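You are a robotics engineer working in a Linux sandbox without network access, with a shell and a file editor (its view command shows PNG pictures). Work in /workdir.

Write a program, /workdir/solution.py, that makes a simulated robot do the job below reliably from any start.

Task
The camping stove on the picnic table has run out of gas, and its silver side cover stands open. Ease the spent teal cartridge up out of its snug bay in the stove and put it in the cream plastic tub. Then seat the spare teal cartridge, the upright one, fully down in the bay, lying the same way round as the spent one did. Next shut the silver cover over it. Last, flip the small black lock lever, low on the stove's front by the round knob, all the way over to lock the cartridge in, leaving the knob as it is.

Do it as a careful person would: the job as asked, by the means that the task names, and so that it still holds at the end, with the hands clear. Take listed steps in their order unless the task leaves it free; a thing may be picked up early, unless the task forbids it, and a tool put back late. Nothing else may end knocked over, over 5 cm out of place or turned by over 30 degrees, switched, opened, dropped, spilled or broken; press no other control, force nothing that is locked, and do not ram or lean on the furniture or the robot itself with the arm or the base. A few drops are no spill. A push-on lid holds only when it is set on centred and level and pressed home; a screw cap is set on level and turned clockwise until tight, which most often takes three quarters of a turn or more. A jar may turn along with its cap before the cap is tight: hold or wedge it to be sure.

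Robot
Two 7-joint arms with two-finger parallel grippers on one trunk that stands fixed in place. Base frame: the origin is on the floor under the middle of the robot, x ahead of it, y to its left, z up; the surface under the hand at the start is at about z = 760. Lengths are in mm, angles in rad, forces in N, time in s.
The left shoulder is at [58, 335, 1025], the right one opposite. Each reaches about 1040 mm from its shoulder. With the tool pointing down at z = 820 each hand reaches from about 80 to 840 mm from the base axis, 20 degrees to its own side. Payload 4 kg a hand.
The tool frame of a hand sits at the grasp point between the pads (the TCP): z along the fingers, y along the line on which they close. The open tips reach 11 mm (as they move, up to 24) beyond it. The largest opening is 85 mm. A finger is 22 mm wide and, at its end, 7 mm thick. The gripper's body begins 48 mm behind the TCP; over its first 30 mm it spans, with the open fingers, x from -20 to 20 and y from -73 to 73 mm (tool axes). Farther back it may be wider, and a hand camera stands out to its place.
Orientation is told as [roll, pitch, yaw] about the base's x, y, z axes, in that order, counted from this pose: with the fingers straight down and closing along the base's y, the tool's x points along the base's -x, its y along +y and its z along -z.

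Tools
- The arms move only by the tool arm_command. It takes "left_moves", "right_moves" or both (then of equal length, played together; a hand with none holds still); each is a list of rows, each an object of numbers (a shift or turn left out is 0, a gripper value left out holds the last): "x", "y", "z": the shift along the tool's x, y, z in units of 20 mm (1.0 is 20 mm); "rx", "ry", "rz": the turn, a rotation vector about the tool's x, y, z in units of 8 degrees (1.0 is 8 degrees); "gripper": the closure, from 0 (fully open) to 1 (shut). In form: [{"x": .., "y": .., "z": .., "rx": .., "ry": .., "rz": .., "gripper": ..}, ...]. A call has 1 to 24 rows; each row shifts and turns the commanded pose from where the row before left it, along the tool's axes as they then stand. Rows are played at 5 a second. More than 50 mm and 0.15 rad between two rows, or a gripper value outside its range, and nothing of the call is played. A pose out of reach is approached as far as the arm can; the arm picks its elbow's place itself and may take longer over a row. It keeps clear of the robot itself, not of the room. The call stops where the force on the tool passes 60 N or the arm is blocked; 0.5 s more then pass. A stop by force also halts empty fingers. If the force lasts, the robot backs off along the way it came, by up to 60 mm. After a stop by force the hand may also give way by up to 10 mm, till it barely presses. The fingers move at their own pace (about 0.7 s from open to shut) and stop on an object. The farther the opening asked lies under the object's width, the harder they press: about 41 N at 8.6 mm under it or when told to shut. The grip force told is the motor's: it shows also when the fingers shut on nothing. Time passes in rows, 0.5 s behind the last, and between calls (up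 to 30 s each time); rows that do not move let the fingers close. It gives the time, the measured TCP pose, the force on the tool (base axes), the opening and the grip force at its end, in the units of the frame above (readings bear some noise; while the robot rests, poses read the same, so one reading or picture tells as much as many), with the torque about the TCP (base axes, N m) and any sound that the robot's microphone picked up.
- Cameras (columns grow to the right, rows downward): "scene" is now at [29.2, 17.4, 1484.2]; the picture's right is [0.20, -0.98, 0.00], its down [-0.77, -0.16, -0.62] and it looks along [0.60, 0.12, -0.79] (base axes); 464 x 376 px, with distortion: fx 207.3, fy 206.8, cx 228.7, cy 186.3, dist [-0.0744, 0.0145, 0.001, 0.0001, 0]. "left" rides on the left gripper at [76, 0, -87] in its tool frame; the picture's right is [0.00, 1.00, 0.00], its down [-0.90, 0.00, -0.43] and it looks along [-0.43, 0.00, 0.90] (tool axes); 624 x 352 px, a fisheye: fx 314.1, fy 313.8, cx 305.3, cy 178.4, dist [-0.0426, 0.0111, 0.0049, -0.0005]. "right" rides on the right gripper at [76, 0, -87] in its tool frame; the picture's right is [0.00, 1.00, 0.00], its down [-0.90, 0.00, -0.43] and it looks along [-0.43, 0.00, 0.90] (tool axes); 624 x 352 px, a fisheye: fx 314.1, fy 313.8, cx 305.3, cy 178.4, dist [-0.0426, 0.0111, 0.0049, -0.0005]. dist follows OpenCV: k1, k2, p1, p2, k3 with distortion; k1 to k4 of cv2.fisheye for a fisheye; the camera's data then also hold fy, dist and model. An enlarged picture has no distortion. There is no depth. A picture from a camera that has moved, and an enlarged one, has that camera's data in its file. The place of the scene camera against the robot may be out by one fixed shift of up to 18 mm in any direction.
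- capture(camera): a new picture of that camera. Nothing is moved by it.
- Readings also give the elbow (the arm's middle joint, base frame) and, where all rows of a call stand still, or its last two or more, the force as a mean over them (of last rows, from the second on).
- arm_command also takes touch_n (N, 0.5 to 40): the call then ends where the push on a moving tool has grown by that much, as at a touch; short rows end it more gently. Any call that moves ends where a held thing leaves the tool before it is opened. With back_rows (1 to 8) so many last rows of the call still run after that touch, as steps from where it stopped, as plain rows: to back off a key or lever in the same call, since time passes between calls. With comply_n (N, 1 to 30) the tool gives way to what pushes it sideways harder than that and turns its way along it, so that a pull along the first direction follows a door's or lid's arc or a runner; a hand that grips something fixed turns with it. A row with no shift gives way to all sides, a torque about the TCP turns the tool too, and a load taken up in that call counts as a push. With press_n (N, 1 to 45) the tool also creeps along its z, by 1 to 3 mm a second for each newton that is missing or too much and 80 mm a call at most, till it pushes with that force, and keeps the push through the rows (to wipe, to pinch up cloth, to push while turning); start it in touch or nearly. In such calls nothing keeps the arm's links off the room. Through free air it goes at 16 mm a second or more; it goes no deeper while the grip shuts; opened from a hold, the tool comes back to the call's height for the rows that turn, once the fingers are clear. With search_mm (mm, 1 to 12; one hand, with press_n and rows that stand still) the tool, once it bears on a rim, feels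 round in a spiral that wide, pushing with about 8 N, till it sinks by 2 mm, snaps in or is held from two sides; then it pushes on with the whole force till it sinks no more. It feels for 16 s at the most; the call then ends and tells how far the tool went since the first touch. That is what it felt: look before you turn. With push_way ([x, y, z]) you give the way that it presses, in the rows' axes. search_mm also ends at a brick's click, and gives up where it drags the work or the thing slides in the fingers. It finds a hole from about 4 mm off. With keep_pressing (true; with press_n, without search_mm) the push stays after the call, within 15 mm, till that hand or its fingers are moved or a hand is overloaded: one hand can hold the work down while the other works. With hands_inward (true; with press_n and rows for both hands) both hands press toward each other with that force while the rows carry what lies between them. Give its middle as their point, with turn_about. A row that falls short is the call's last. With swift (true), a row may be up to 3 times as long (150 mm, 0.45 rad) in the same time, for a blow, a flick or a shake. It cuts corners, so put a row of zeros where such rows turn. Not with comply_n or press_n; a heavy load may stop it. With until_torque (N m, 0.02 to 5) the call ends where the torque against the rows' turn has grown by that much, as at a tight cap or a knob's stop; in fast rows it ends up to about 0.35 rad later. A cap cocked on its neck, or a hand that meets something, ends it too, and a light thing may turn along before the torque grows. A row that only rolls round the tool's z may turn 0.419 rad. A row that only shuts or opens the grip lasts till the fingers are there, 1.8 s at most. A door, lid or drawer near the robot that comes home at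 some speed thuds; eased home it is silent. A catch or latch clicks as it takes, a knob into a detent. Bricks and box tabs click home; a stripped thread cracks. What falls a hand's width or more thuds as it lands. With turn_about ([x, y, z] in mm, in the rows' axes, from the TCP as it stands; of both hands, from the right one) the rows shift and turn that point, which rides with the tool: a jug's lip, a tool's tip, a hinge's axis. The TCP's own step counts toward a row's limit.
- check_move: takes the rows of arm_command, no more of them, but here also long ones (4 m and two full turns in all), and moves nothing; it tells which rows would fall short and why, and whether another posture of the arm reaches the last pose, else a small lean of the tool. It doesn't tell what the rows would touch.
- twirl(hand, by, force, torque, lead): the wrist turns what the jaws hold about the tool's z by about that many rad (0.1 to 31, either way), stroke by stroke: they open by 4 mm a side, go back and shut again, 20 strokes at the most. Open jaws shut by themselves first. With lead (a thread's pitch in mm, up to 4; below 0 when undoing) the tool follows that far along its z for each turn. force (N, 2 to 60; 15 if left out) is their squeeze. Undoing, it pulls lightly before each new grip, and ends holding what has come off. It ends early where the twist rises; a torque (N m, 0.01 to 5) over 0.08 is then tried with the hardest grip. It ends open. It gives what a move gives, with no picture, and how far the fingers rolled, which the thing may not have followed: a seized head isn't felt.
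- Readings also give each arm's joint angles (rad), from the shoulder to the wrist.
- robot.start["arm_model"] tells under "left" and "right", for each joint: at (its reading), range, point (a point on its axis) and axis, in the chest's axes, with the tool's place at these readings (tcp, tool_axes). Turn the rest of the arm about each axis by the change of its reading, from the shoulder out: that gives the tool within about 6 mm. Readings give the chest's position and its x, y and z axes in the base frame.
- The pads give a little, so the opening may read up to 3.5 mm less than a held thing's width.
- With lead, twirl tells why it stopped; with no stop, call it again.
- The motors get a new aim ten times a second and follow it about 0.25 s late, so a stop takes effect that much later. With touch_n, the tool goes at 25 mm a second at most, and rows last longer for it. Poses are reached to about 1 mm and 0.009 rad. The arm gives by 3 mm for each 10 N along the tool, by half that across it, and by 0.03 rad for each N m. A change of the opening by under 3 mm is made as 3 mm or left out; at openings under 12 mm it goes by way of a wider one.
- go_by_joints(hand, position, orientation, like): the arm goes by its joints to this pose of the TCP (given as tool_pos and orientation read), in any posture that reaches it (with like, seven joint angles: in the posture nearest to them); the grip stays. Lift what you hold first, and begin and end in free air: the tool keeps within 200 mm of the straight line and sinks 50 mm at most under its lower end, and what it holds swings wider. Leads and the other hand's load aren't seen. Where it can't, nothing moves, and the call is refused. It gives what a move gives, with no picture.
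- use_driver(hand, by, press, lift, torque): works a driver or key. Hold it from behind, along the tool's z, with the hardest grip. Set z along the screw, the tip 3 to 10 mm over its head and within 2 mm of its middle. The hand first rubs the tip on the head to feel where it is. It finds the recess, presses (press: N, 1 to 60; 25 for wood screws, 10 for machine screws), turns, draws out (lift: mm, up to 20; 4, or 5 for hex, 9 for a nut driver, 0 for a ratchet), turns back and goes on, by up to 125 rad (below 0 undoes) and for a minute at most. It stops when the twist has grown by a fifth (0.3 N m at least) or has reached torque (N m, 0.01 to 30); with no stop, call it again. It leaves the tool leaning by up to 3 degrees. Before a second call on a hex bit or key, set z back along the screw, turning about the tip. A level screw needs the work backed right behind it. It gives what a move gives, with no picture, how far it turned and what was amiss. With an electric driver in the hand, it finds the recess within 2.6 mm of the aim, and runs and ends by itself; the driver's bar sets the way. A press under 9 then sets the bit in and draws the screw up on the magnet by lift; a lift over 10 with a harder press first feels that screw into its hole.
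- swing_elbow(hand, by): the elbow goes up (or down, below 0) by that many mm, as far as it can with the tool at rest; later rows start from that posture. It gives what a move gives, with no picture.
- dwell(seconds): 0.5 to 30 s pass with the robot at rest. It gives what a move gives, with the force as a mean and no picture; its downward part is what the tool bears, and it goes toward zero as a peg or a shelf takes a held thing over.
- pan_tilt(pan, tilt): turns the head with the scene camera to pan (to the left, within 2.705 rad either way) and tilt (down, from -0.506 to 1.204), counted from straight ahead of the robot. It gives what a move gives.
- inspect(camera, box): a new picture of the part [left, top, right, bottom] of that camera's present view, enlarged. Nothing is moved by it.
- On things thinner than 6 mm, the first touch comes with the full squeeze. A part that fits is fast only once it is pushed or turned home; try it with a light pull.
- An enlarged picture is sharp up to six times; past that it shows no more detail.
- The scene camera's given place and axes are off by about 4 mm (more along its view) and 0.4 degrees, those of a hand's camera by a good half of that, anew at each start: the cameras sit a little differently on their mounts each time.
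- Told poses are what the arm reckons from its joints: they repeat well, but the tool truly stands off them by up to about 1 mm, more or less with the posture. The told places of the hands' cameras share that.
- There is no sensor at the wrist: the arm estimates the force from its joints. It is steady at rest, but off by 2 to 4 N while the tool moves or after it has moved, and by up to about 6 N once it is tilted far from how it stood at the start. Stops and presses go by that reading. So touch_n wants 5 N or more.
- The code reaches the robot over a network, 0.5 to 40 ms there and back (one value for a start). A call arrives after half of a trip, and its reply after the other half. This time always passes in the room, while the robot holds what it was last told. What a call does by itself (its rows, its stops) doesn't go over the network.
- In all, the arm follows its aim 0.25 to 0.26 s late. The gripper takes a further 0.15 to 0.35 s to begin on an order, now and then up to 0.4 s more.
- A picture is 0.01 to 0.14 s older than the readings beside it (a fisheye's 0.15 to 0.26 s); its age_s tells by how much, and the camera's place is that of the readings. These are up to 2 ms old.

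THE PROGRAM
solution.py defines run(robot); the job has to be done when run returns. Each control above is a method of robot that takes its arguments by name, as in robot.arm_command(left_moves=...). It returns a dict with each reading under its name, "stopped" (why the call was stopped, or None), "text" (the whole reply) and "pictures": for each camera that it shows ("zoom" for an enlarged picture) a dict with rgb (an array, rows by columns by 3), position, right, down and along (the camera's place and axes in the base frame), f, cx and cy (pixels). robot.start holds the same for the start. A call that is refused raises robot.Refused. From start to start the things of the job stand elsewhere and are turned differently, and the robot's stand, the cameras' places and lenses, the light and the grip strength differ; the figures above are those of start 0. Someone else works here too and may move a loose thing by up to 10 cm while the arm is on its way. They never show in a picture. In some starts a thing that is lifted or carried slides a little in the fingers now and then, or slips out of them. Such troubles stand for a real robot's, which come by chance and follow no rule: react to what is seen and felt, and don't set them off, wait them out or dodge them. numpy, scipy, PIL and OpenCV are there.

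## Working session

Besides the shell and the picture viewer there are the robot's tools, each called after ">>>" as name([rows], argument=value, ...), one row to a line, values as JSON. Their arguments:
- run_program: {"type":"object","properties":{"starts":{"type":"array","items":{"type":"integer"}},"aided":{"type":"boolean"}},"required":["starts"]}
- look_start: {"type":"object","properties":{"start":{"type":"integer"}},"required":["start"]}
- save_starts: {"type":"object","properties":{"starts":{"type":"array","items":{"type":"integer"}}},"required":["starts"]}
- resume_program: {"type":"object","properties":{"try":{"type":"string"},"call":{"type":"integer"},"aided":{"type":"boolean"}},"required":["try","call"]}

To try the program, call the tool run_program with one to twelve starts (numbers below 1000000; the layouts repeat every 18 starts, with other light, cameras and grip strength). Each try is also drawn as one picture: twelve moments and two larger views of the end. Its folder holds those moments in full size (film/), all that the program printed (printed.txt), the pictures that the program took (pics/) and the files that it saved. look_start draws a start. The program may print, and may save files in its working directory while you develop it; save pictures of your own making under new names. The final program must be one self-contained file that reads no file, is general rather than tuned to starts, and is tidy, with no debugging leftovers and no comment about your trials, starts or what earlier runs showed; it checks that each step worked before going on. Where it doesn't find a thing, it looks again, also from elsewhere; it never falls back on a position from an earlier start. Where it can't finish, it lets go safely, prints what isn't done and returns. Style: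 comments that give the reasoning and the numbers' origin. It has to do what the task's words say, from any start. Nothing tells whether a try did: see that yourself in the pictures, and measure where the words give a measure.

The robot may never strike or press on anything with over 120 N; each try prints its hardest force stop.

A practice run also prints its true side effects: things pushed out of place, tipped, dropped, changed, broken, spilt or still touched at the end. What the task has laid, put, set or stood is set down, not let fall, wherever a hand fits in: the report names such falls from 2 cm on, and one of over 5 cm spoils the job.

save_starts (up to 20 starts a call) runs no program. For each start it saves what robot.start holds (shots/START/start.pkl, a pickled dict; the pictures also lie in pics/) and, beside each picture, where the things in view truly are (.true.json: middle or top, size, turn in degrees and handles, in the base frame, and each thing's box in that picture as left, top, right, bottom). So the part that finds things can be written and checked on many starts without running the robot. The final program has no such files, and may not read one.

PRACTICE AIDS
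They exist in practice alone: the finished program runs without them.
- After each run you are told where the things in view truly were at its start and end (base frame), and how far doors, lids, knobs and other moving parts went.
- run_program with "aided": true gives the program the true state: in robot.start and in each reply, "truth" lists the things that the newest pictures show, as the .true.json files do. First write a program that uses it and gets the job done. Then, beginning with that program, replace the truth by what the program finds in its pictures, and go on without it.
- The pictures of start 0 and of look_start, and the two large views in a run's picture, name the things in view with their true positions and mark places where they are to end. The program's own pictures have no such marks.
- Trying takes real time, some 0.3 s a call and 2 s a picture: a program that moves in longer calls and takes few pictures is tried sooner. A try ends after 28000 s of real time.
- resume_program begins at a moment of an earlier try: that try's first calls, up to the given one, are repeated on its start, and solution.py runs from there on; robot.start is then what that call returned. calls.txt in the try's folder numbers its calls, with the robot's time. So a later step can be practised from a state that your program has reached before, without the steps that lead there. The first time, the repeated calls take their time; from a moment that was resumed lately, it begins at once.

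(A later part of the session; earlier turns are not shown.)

>>> run_program(starts=[148,149,150,151,152,153,154,155,156,157,158,159])

```text
start 148: the program ran to its end; ended at 239 s after 127 calls; force stops 0; side effects: none; picture: runs/043_start148/film.png
truly, at the start (base frame, mm): butane cartridge middle [554.0, -127.0, 809.0], turned -90.0 degrees; mixing tub middle [543.0, 408.0, 823.0], turned -110.0 degrees; butane cartridge middle [749.0, 302.0, 851.0], turned 18.0 degrees; cartridge bay top [557.0, -122.0, 776.0], turned -90.0 degrees; cartridge cover middle [558.0, -211.0, 847.0], turned to 115.0 degrees (shut 0.0, open 115.0); cartridge lock lever middle [389.0, -83.0, 802.0], turned to 0.0 degrees (shut 0.0, open 50.0); stove knob middle [394.0, -129.0, 816.0], turned to 0.0 degrees (shut 0.0, open 160.0); butane stove middle [543.0, -2.0, 807.0], turned -90.0 degrees; cartridge clamp middle [672.0, -122.0, 816.0], slid to 0.0 (shut 0.0, open 43.0)
truly, at the end (base frame, mm): butane cartridge middle [541.0, 408.0, 855.0], turned -11.0 degrees; mixing tub middle [543.0, 408.0, 823.0], turned -110.0 degrees; butane cartridge middle [536.0, -122.0, 809.0], turned -90.0 degrees; cartridge cover middle [558.0, -121.0, 846.0], turned to -0.0 degrees (shut 0.0, open 115.0); cartridge lock lever middle [389.0, -83.0, 790.0], turned to 50.0 degrees (shut 0.0, open 50.0)
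truly, parts that move: cartridge cover turns from 0 (shut) to 115 (open) degrees: 115 at the start, -0 to 115 on the way, -0 at the end; cartridge lock lever turns from 0 (shut) to 50 (open) degrees: 0 at the start, 0 to 50 on the way, 50 at the end; stove knob turns from 0 (shut) to 160 (open) degrees: 0 at the start, 0 to 0 on the way, 0 at the end; cartridge clamp slides from 0 (shut) to 43 (open) mm: 0 at the start, 0 to 43 on the way, 43 at the end
Done.

start 149: the program ran to its end; ended at 244 s after 130 calls; force stops 0; side effects: none; picture: runs/043_start149/film.png
truly, at the start (base frame, mm): butane cartridge middle [504.0, -122.0, 809.0], turned -90.0 degrees; mixing tub middle [492.0, 395.0, 823.0], turned -6.0 degrees; butane cartridge middle [712.0, 370.0, 851.0], turned -10.0 degrees; cartridge bay top [507.0, -117.0, 776.0], turned -90.0 degrees; cartridge cover middle [508.0, -206.0, 847.0], turned to 115.0 degrees (shut 0.0, open 115.0); cartridge lock lever middle [339.0, -78.0, 802.0], turned to 0.0 degrees (shut 0.0, open 50.0); stove knob middle [344.0, -124.0, 816.0], turned to 0.0 degrees (shut 0.0, open 160.0); cartridge clamp middle [622.0, -117.0, 816.0], slid to 0.0 (shut 0.0, open 43.0); butane stove middle [493.0, 3.0, 807.0], turned -90.0 degrees
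truly, at the end (base frame, mm): butane cartridge middle [490.0, 394.0, 855.0], turned -27.0 degrees; mixing tub middle [492.0, 395.0, 823.0], turned -6.0 degrees; butane cartridge middle [486.0, -116.0, 809.0], turned -90.0 degrees; cartridge bay top [507.0, -117.0, 776.0], turned -90.0 degrees; cartridge cover middle [508.0, -116.0, 846.0], turned to -0.0 degrees (shut 0.0, open 115.0); cartridge lock lever middle [339.0, -78.0, 790.0], turned to 50.0 degrees (shut 0.0, open 50.0)
truly, parts that move: cartridge cover turns from 0 (shut) to 115 (open) degrees: 115 at the start, -0 to 115 on the way, -0 at the end; cartridge lock lever turns from 0 (shut) to 50 (open) degrees: 0 at the start, 0 to 50 on the way, 50 at the end; stove knob turns from 0 (shut) to 160 (open) degrees: 0 at the start, 0 to 0 on the way, 0 at the end; cartridge clamp slides from 0 (shut) to 43 (open) mm: 0 at the start, 0 to 43 on the way, 43 at the end
Done.

start 150: the program ran to its end; ended at 240 s after 126 calls; force stops 0; side effects: none; picture: runs/043_start150/film.png
truly, at the start (base frame, mm): butane cartridge middle [504.0, -127.0, 809.0], turned -90.0 degrees; mixing tub middle [433.0, 353.0, 823.0], turned 52.0 degrees; butane cartridge middle [702.0, 325.0, 851.0], turned 94.0 degrees; cartridge bay top [507.0, -122.0, 776.0], turned -90.0 degrees; cartridge cover middle [508.0, -211.0, 847.0], turned to 115.0 degrees (shut 0.0, open 115.0); cartridge lock lever middle [339.0, -83.0, 802.0], turned to 0.0 degrees (shut 0.0, open 50.0); stove knob middle [344.0, -129.0, 816.0], turned to 0.0 degrees (shut 0.0, open 160.0); cartridge clamp middle [622.0, -122.0, 816.0], slid to 0.0 (shut 0.0, open 43.0); butane stove middle [493.0, -2.0, 807.0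], turned -90.0 degrees; pot lid middle [775.0, 99.0, 927.0], turned -135.0 degrees; camp pot middle [775.0, 99.0, 835.0], turned -45.0 degrees
truly, at the end (base frame, mm): butane cartridge middle [432.0, 356.0, 855.0], turned -23.0 degrees; mixing tub middle [433.0, 353.0, 823.0], turned 52.0 degrees; butane cartridge middle [487.0, -124.0, 809.0], turned -90.0 degrees; cartridge bay top [507.0, -122.0, 776.0], turned -90.0 degrees; cartridge cover middle [508.0, -121.0, 846.0], turned to -0.0 degrees (shut 0.0, open 115.0); cartridge lock lever middle [339.0, -83.0, 790.0], turned to 50.0 degrees (shut 0.0, open 50.0)
truly, parts that move: cartridge cover turns from 0 (shut) to 115 (open) degrees: 115 at the start, -0 to 115 on the way, -0 at the end; cartridge lock lever turns from 0 (shut) to 50 (open) degrees: 0 at the start, 0 to 50 on the way, 50 at the end; stove knob turns from 0 (shut) to 160 (open) degrees: 0 at the start, 0 to 0 on the way, 0 at the end; cartridge clamp slides from 0 (shut) to 43 (open) mm: 0 at the start, 0 to 43 on the way, 43 at the end
Done.

start 151: the program ran to its end; ended at 246 s after 127 calls; force stops 0; side effects: none; picture: runs/043_start151/film.png
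truly, at the start (base frame, mm): butane cartridge middle [504.0, -53.0, 809.0], turned -90.0 degrees; mixing tub middle [458.0, 379.0, 823.0], turned 123.0 degrees; butane cartridge middle [720.0, 418.0, 851.0], turned -70.0 degrees; cartridge bay top [507.0, -48.0, 776.0], turned -90.0 degrees; cartridge cover middle [508.0, -137.0, 847.0], turned to 115.0 degrees (shut 0.0, open 115.0); cartridge lock lever middle [339.0, -9.0, 802.0], turned to 0.0 degrees (shut 0.0, open 50.0); stove knob middle [344.0, -55.0, 816.0], turned to 0.0 degrees (shut 0.0, open 160.0); butane stove middle [493.0, 72.0, 807.0], turned -90.0 degrees; cartridge clamp middle [622.0, -48.0, 816.0], slid to 0.0 (shut 0.0, open 43.0); pot lid middle [775.0, 173.0, 927.0], turned -135.0 degrees
truly, at the end (base frame, mm): butane cartridge middle [456.0, 379.0, 855.0], turned -23.0 degrees; mixing tub middle [458.0, 379.0, 823.0], turned 123.0 degrees; butane cartridge middle [487.0, -50.0, 809.0], turned 90.0 degrees; cartridge cover middle [508.0, -47.0, 846.0], turned to -0.0 degrees (shut 0.0, open 115.0); cartridge lock lever middle [339.0, -9.0, 790.0], turned to 50.0 degrees (shut 0.0, open 50.0)
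truly, parts that move: cartridge cover turns from 0 (shut) to 115 (open) degrees: 115 at the start, -0 to 115 on the way, -0 at the end; cartridge lock lever turns from 0 (shut) to 50 (open) degrees: 0 at the start, 0 to 50 on the way, 50 at the end; stove knob turns from 0 (shut) to 160 (open) degrees: 0 at the start, 0 to 0 on the way, 0 at the end; cartridge clamp slides from 0 (shut) to 43 (open) mm: 0 at the start, 0 to 43 on the way, 43 at the end
Done.

start 152: the program ran to its end; ended at 440 s after 204 calls; force stops 0; side effects: none; picture: runs/043_start152/film.png
truly, at the start (base frame, mm): butane cartridge middle [454.0, 42.0, 809.0], turned -90.0 degrees; mixing tub middle [400.0, 588.0, 823.0], turned -22.0 degrees; butane cartridge middle [670.0, 513.0, 851.0], turned -70.0 degrees; cartridge bay top [457.0, 47.0, 776.0], turned -90.0 degrees; cartridge cover middle [458.0, -42.0, 847.0], turned to 115.0 degrees (shut 0.0, open 115.0); cartridge lock lever middle [289.0, 86.0, 802.0], turned to 0.0 degrees (shut 0.0, open 50.0); stove knob middle [294.0, 40.0, 816.0], turned to 0.0 degrees (shut 0.0, open 160.0); cartridge clamp middle [572.0, 47.0, 816.0], slid to 0.0 (shut 0.0, open 43.0); butane stove middle [443.0, 167.0, 807.0], turned -90.0 degrees
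truly, at the end (base frame, mm): butane cartridge middle [398.0, 590.0, 855.0], turned 176.0 degrees; mixing tub middle [400.0, 588.0, 823.0], turned -22.0 degrees; butane cartridge middle [445.0, 33.0, 809.0], turned 93.0 degrees; cartridge cover middle [466.0, 34.0, 846.0], turned to -0.0 degrees (shut 0.0, open 115.0)
truly, parts that move: cartridge cover turns from 0 (shut) to 115 (open) degrees: 115 at the start, -0 to 115 on the way, -0 at the end; cartridge lock lever turns from 0 (shut) to 50 (open) degrees: 0 at the start, 0 to 50 on the way, 50 at the end; stove knob turns from 0 (shut) to 160 (open) degrees: 0 at the start, 0 to 0 on the way, 0 at the end; cartridge clamp slides from 0 (shut) to 43 (open) mm: 0 at the start, 0 to 43 on the way, 43 at the end
Setback: the lever has not gone over.
Setback: the lever has not gone over.
Setback: the lever has not gone over.
Setback: the lever has not gone over.
Setback: the lever has not gone over.
Setback: the lever has not gone over.
Done.

start 153: the program ran to its end; ended at 255 s after 130 calls; force stops 0; side effects: none; picture: runs/043_start153/film.png
truly, at the start (base frame, mm): butane cartridge middle [572.0, -191.0, 809.0], turned -90.0 degrees; mixing tub middle [625.0, 498.0, 823.0], turned 52.0 degrees; butane cartridge middle [767.0, 310.0, 851.0], turned 65.0 degrees; cartridge bay top [575.0, -186.0, 776.0], turned -90.0 degrees; cartridge cover middle [576.0, -275.0, 847.0], turned to 115.0 degrees (shut 0.0, open 115.0); cartridge lock lever middle [407.0, -147.0, 802.0], turned to 0.0 degrees (shut 0.0, open 50.0); stove knob middle [412.0, -193.0, 816.0], turned to 0.0 degrees (shut 0.0, open 160.0); butane stove middle [561.0, -66.0, 807.0], turned -90.0 degrees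; cartridge clamp middle [690.0, -186.0, 816.0], slid to 0.0 (shut 0.0, open 43.0)
truly, at the end (base frame, mm): butane cartridge middle [623.0, 497.0, 855.0], turned 4.0 degrees; mixing tub middle [625.0, 498.0, 823.0], turned 52.0 degrees; butane cartridge middle [555.0, -192.0, 809.0], turned -90.0 degrees; cartridge cover middle [576.0, -185.0, 846.0], turned to -0.0 degrees (shut 0.0, open 115.0); cartridge lock lever middle [407.0, -147.0, 790.0], turned to 50.0 degrees (shut 0.0, open 50.0)
truly, parts that move: cartridge cover turns from 0 (shut) to 115 (open) degrees: 115 at the start, -0 to 115 on the way, -0 at the end; cartridge lock lever turns from 0 (shut) to 50 (open) degrees: 0 at the start, 0 to 50 on the way, 50 at the end; stove knob turns from 0 (shut) to 160 (open) degrees: 0 at the start, 0 to 0 on the way, 0 at the end; cartridge clamp slides from 0 (shut) to 43 (open) mm: 0 at the start, 0 to 43 on the way, 43 at the end
Done.

start 154: the program ran to its end; ended at 245 s after 129 calls; force stops 0; side effects: none; picture: runs/043_start154/film.png
truly, at the start (base frame, mm): butane cartridge middle [454.0, -20.0, 809.0], turned -90.0 degrees; mixing tub middle [428.0, 510.0, 823.0], turned -34.0 degrees; butane cartridge middle [670.0, 451.0, 851.0], turned -70.0 degrees; cartridge bay top [457.0, -15.0, 776.0], turned -90.0 degrees; cartridge cover middle [458.0, -104.0, 847.0], turned to 115.0 degrees (shut 0.0, open 115.0); cartridge lock lever middle [289.0, 24.0, 802.0], turned to 0.0 degrees (shut 0.0, open 50.0); stove knob middle [294.0, -22.0, 816.0], turned to 0.0 degrees (shut 0.0, open 160.0); cartridge clamp middle [572.0, -15.0, 816.0], slid to 0.0 (shut 0.0, open 43.0); butane stove middle [443.0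, 105.0, 807.0], turned -90.0 degrees; pot lid middle [725.0, 206.0, 927.0], turned -135.0 degrees; camp pot middle [725.0, 206.0, 835.0], turned -45.0 degrees
truly, at the end (base frame, mm): butane cartridge middle [423.0, 512.0, 855.0], turned 4.0 degrees; mixing tub middle [428.0, 510.0, 823.0], turned -34.0 degrees; butane cartridge middle [437.0, -10.0, 809.0], turned -90.0 degrees; cartridge bay top [457.0, -15.0, 776.0], turned -90.0 degrees; cartridge cover middle [458.0, -14.0, 846.0], turned to -0.0 degrees (shut 0.0, open 115.0); cartridge lock lever middle [289.0, 24.0, 790.0], turned to 50.0 degrees (shut 0.0, open 50.0)
truly, parts that move: cartridge cover turns from 0 (shut) to 115 (open) degrees: 115 at the start, -0 to 115 on the way, -0 at the end; cartridge lock lever turns from 0 (shut) to 50 (open) degrees: 0 at the start, 0 to 50 on the way, 50 at the end; stove knob turns from 0 (shut) to 160 (open) degrees: 0 at the start, 0 to 0 on the way, 0 at the end; cartridge clamp slides from 0 (shut) to 43 (open) mm: 0 at the start, 0 to 43 on the way, 43 at the end
Done.

start 155: the program ran to its end; ended at 263 s after 131 calls; force stops 0; side effects: none; picture: runs/043_start155/film.png
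truly, at the start (base frame, mm): butane cartridge middle [554.0, -48.0, 809.0], turned -90.0 degrees; mixing tub middle [585.0, 481.0, 823.0], turned -138.0 degrees; butane cartridge middle [770.0, 423.0, 851.0], turned -70.0 degrees; cartridge bay top [557.0, -43.0, 776.0], turned -90.0 degrees; cartridge cover middle [558.0, -132.0, 847.0], turned to 115.0 degrees (shut 0.0, open 115.0); cartridge lock lever middle [389.0, -4.0, 802.0], turned to 0.0 degrees (shut 0.0, open 50.0); stove knob middle [394.0, -50.0, 816.0], turned to 0.0 degrees (shut 0.0, open 160.0); butane stove middle [543.0, 77.0, 807.0], turned -90.0 degrees; cartridge clamp middle [672.0, -43.0, 816.0], slid to 0.0 (shut 0.0, open 43.0)
truly, at the end (base frame, mm): butane cartridge middle [582.0, 481.0, 855.0], turned 18.0 degrees; mixing tub middle [585.0, 481.0, 823.0], turned -138.0 degrees; butane cartridge middle [537.0, -43.0, 809.0], turned 90.0 degrees; cartridge cover middle [558.0, -42.0, 846.0], turned to -0.0 degrees (shut 0.0, open 115.0); cartridge lock lever middle [389.0, -4.0, 790.0], turned to 50.0 degrees (shut 0.0, open 50.0)
truly, parts that move: cartridge cover turns from 0 (shut) to 115 (open) degrees: 115 at the start, -0 to 115 on the way, -0 at the end; cartridge lock lever turns from 0 (shut) to 50 (open) degrees: 0 at the start, 0 to 50 on the way, 50 at the end; stove knob turns from 0 (shut) to 160 (open) degrees: 0 at the start, 0 to 0 on the way, 0 at the end; cartridge clamp slides from 0 (shut) to 43 (open) mm: 0 at the start, 0 to 43 on the way, 43 at the end
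Done.

start 156: the program ran to its end; ended at 250 s after 130 calls; force stops 0; side effects: none; picture: runs/043_start156/film.png
truly, at the start (base frame, mm): butane cartridge middle [504.0, -5.0, 809.0], turned -90.0 degrees; mixing tub middle [499.0, 527.0, 823.0], turned -165.0 degrees; butane cartridge middle [720.0, 466.0, 851.0], turned -70.0 degrees; cartridge bay top [507.0, 0.0, 776.0], turned -90.0 degrees; cartridge cover middle [508.0, -89.0, 847.0], turned to 115.0 degrees (shut 0.0, open 115.0); cartridge lock lever middle [339.0, 39.0, 802.0], turned to 0.0 degrees (shut 0.0, open 50.0); stove knob middle [344.0, -7.0, 816.0], turned to 0.0 degrees (shut 0.0, open 160.0); butane stove middle [493.0, 120.0, 807.0], turned -90.0 degrees; cartridge clamp middle [622.0, 0.0, 816.0], slid to 0.0 (shut 0.0, open 43.0); pot lid middle [775.0, 221.0, 927.0], turned -135.0 degrees
truly, at the end (base frame, mm): butane cartridge middle [499.0, 525.0, 855.0], turned 33.0 degrees; mixing tub middle [499.0, 527.0, 823.0], turned -165.0 degrees; butane cartridge middle [487.0, -1.0, 809.0], turned 89.0 degrees; cartridge cover middle [508.0, 1.0, 846.0], turned to -0.0 degrees (shut 0.0, open 115.0); cartridge lock lever middle [339.0, 39.0, 790.0], turned to 50.0 degrees (shut 0.0, open 50.0)
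truly, parts that move: cartridge cover turns from 0 (shut) to 115 (open) degrees: 115 at the start, -0 to 115 on the way, -0 at the end; cartridge lock lever turns from 0 (shut) to 50 (open) degrees: 0 at the start, 0 to 50 on the way, 50 at the end; stove knob turns from 0 (shut) to 160 (open) degrees: 0 at the start, 0 to 0 on the way, 0 at the end; cartridge clamp slides from 0 (shut) to 43 (open) mm: 0 at the start, 0 to 43 on the way, 43 at the end
Done.

start 157: the program ran to its end; ended at 240 s after 126 calls; force stops 0; side effects: none; picture: runs/043_start157/film.png
truly, at the start (base frame, mm): butane cartridge middle [541.0, -141.0, 809.0], turned -90.0 degrees; mixing tub middle [542.0, 252.0, 823.0], turned -179.0 degrees; butane cartridge middle [741.0, 370.0, 851.0], turned -26.0 degrees; cartridge bay top [544.0, -136.0, 776.0], turned -90.0 degrees; cartridge cover middle [545.0, -225.0, 847.0], turned to 115.0 degrees (shut 0.0, open 115.0); cartridge lock lever middle [376.0, -97.0, 802.0], turned to 0.0 degrees (shut 0.0, open 50.0); stove knob middle [381.0, -143.0, 816.0], turned to 0.0 degrees (shut 0.0, open 160.0); butane stove middle [530.0, -16.0, 807.0], turned -90.0 degrees; cartridge clamp middle [659.0, -136.0, 816.0], slid to 0.0 (shut 0.0, open 43.0); pot lid middle [812.0, 85.0, 927.0], turned -135.0 degrees; camp pot middle [812.0, 85.0, 835.0], turned -45.0 degrees
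truly, at the end (base frame, mm): butane cartridge middle [542.0, 255.0, 855.0], turned -23.0 degrees; mixing tub middle [542.0, 252.0, 823.0], turned -179.0 degrees; butane cartridge middle [524.0, -131.0, 809.0], turned -90.0 degrees; cartridge cover middle [545.0, -135.0, 846.0], turned to -0.0 degrees (shut 0.0, open 115.0); cartridge lock lever middle [376.0, -97.0, 790.0], turned to 50.0 degrees (shut 0.0, open 50.0)
truly, parts that move: cartridge cover turns from 0 (shut) to 115 (open) degrees: 115 at the start, -0 to 115 on the way, -0 at the end; cartridge lock lever turns from 0 (shut) to 50 (open) degrees: 0 at the start, 0 to 50 on the way, 50 at the end; stove knob turns from 0 (shut) to 160 (open) degrees: 0 at the start, 0 to 0 on the way, 0 at the end; cartridge clamp slides from 0 (shut) to 43 (open) mm: 0 at the start, 0 to 43 on the way, 43 at the end
Done.

start 158: the program ran to its end; ended at 254 s after 130 calls; force stops 0; side effects: none; picture: runs/043_start158/film.png
truly, at the start (base frame, mm): butane cartridge middle [504.0, 34.0, 809.0], turned -90.0 degrees; mixing tub middle [495.0, 592.0, 823.0], turned 168.0 degrees; butane cartridge middle [720.0, 505.0, 851.0], turned -70.0 degrees; cartridge bay top [507.0, 39.0, 776.0], turned -90.0 degrees; cartridge cover middle [508.0, -50.0, 847.0], turned to 115.0 degrees (shut 0.0, open 115.0); cartridge lock lever middle [339.0, 78.0, 802.0], turned to 0.0 degrees (shut 0.0, open 50.0); stove knob middle [344.0, 32.0, 816.0], turned to 0.0 degrees (shut 0.0, open 160.0); butane stove middle [493.0, 159.0, 807.0], turned -90.0 degrees; cartridge clamp middle [622.0, 39.0, 816.0], slid to 0.0 (shut 0.0, open 43.0); pot lid middle [775.0, 260.0, 927.0], turned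 -135.0 degrees
truly, at the end (base frame, mm): butane cartridge middle [491.0, 591.0, 855.0], turned 19.0 degrees; mixing tub middle [495.0, 592.0, 823.0], turned 168.0 degrees; butane cartridge middle [487.0, 38.0, 809.0], turned 90.0 degrees; cartridge cover middle [508.0, 40.0, 846.0], turned to -0.0 degrees (shut 0.0, open 115.0); cartridge lock lever middle [339.0, 78.0, 790.0], turned to 50.0 degrees (shut 0.0, open 50.0)
truly, parts that move: cartridge cover turns from 0 (shut) to 115 (open) degrees: 115 at the start, -0 to 115 on the way, -0 at the end; cartridge lock lever turns from 0 (shut) to 50 (open) degrees: 0 at the start, 0 to 50 on the way, 50 at the end; stove knob turns from 0 (shut) to 160 (open) degrees: 0 at the start, 0 to 0 on the way, 0 at the end; cartridge clamp slides from 0 (shut) to 43 (open) mm: 0 at the start, 0 to 43 on the way, 43 at the end
Done.

start 159: the program ran to its end; ended at 243 s after 126 calls; force stops 0; side effects: none; picture: runs/043_start159/film.png
truly, at the start (base frame, mm): butane cartridge middle [504.0, -75.0, 809.0], turned -90.0 degrees; mixing tub middle [484.0, 381.0, 823.0], turned 32.0 degrees; butane cartridge middle [720.0, 396.0, 851.0], turned -70.0 degrees; cartridge bay top [507.0, -70.0, 776.0], turned -90.0 degrees; cartridge cover middle [508.0, -159.0, 847.0], turned to 115.0 degrees (shut 0.0, open 115.0); cartridge lock lever middle [339.0, -31.0, 802.0], turned to 0.0 degrees (shut 0.0, open 50.0); stove knob middle [344.0, -77.0, 816.0], turned to 0.0 degrees (shut 0.0, open 160.0); cartridge clamp middle [622.0, -70.0, 816.0], slid to 0.0 (shut 0.0, open 43.0); butane stove middle [493.0, 50.0, 807.0], turned -90.0 degrees; pot lid middle [775.0, 151.0, 927.0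], turned -135.0 degrees; camp pot middle [775.0, 151.0, 835.0], turned -45.0 degrees
truly, at the end (base frame, mm): butane cartridge middle [485.0, 385.0, 855.0], turned 4.0 degrees; mixing tub middle [484.0, 381.0, 823.0], turned 32.0 degrees; butane cartridge middle [487.0, -71.0, 809.0], turned 90.0 degrees; cartridge bay top [507.0, -70.0, 776.0], turned -90.0 degrees; cartridge cover middle [508.0, -69.0, 846.0], turned to -0.0 degrees (shut 0.0, open 115.0); cartridge lock lever middle [339.0, -31.0, 790.0], turned to 50.0 degrees (shut 0.0, open 50.0)
truly, parts that move: cartridge cover turns from 0 (shut) to 115 (open) degrees: 115 at the start, -0 to 115 on the way, -0 at the end; cartridge lock lever turns from 0 (shut) to 50 (open) degrees: 0 at the start, 0 to 50 on the way, 50 at the end; stove knob turns from 0 (shut) to 160 (open) degrees: 0 at the start, 0 to 0 on the way, 0 at the end; cartridge clamp slides from 0 (shut) to 43 (open) mm: 0 at the start, 0 to 43 on the way, 43 at the end
Done.
```

```bash
cd /workdir; md5sum solution.py sol_043.py; ls; ls runs | tail -20; wc -l src/*.py solution.py
```

```text
0ee9192ae63ace9e3eda37a8be4e9e37  solution.py
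0ee9192ae63ace9e3eda37a8be4e9e37  sol_043.py
build.sh
calib.py
cam.py
ed.py
lg.sh
lib0.py
log.txt
mont.py
obs.py
pics
proto1.py
proto2.py
proto3.py
proto4.py
proto5.py
rect.py
runs
shots
sm.sh
sol_040.py
sol_043.py
sol_f.py
solution.py
src
src_034
start0
summ.py
t1.py
t2.py
t3.py
t4.py
t5.py
t6.py
t7.py
t_bright.py
t_cal.py
t_cal2.py
t_cov.py
t_find.py
t_ho.py
t_kin.py
t_ox.py
t_reach.py
t_reach2.py
t_state.py
t_yaw.py
v
040_start147
041_start143
042_start10
042_start11
042_start14
042_start143
042_start5
042_start7
043_start148
043_start149
043_start150
043_start151
043_start152
043_start153
043_start154
043_start155
043_start156
043_start157
043_start158
043_start159
    66 src/a_base.py
   133 src/b_kin.py
   205 src/c_arm.py
   141 src/d_view.py
   250 src/e_find.py
   684 src/f_job.py
    24 src/z_drop.py
    48 src/z_log.py
    28 src/z_moved.py
    20 src/z_slid.py
  1469 solution.py
  3068 total
```

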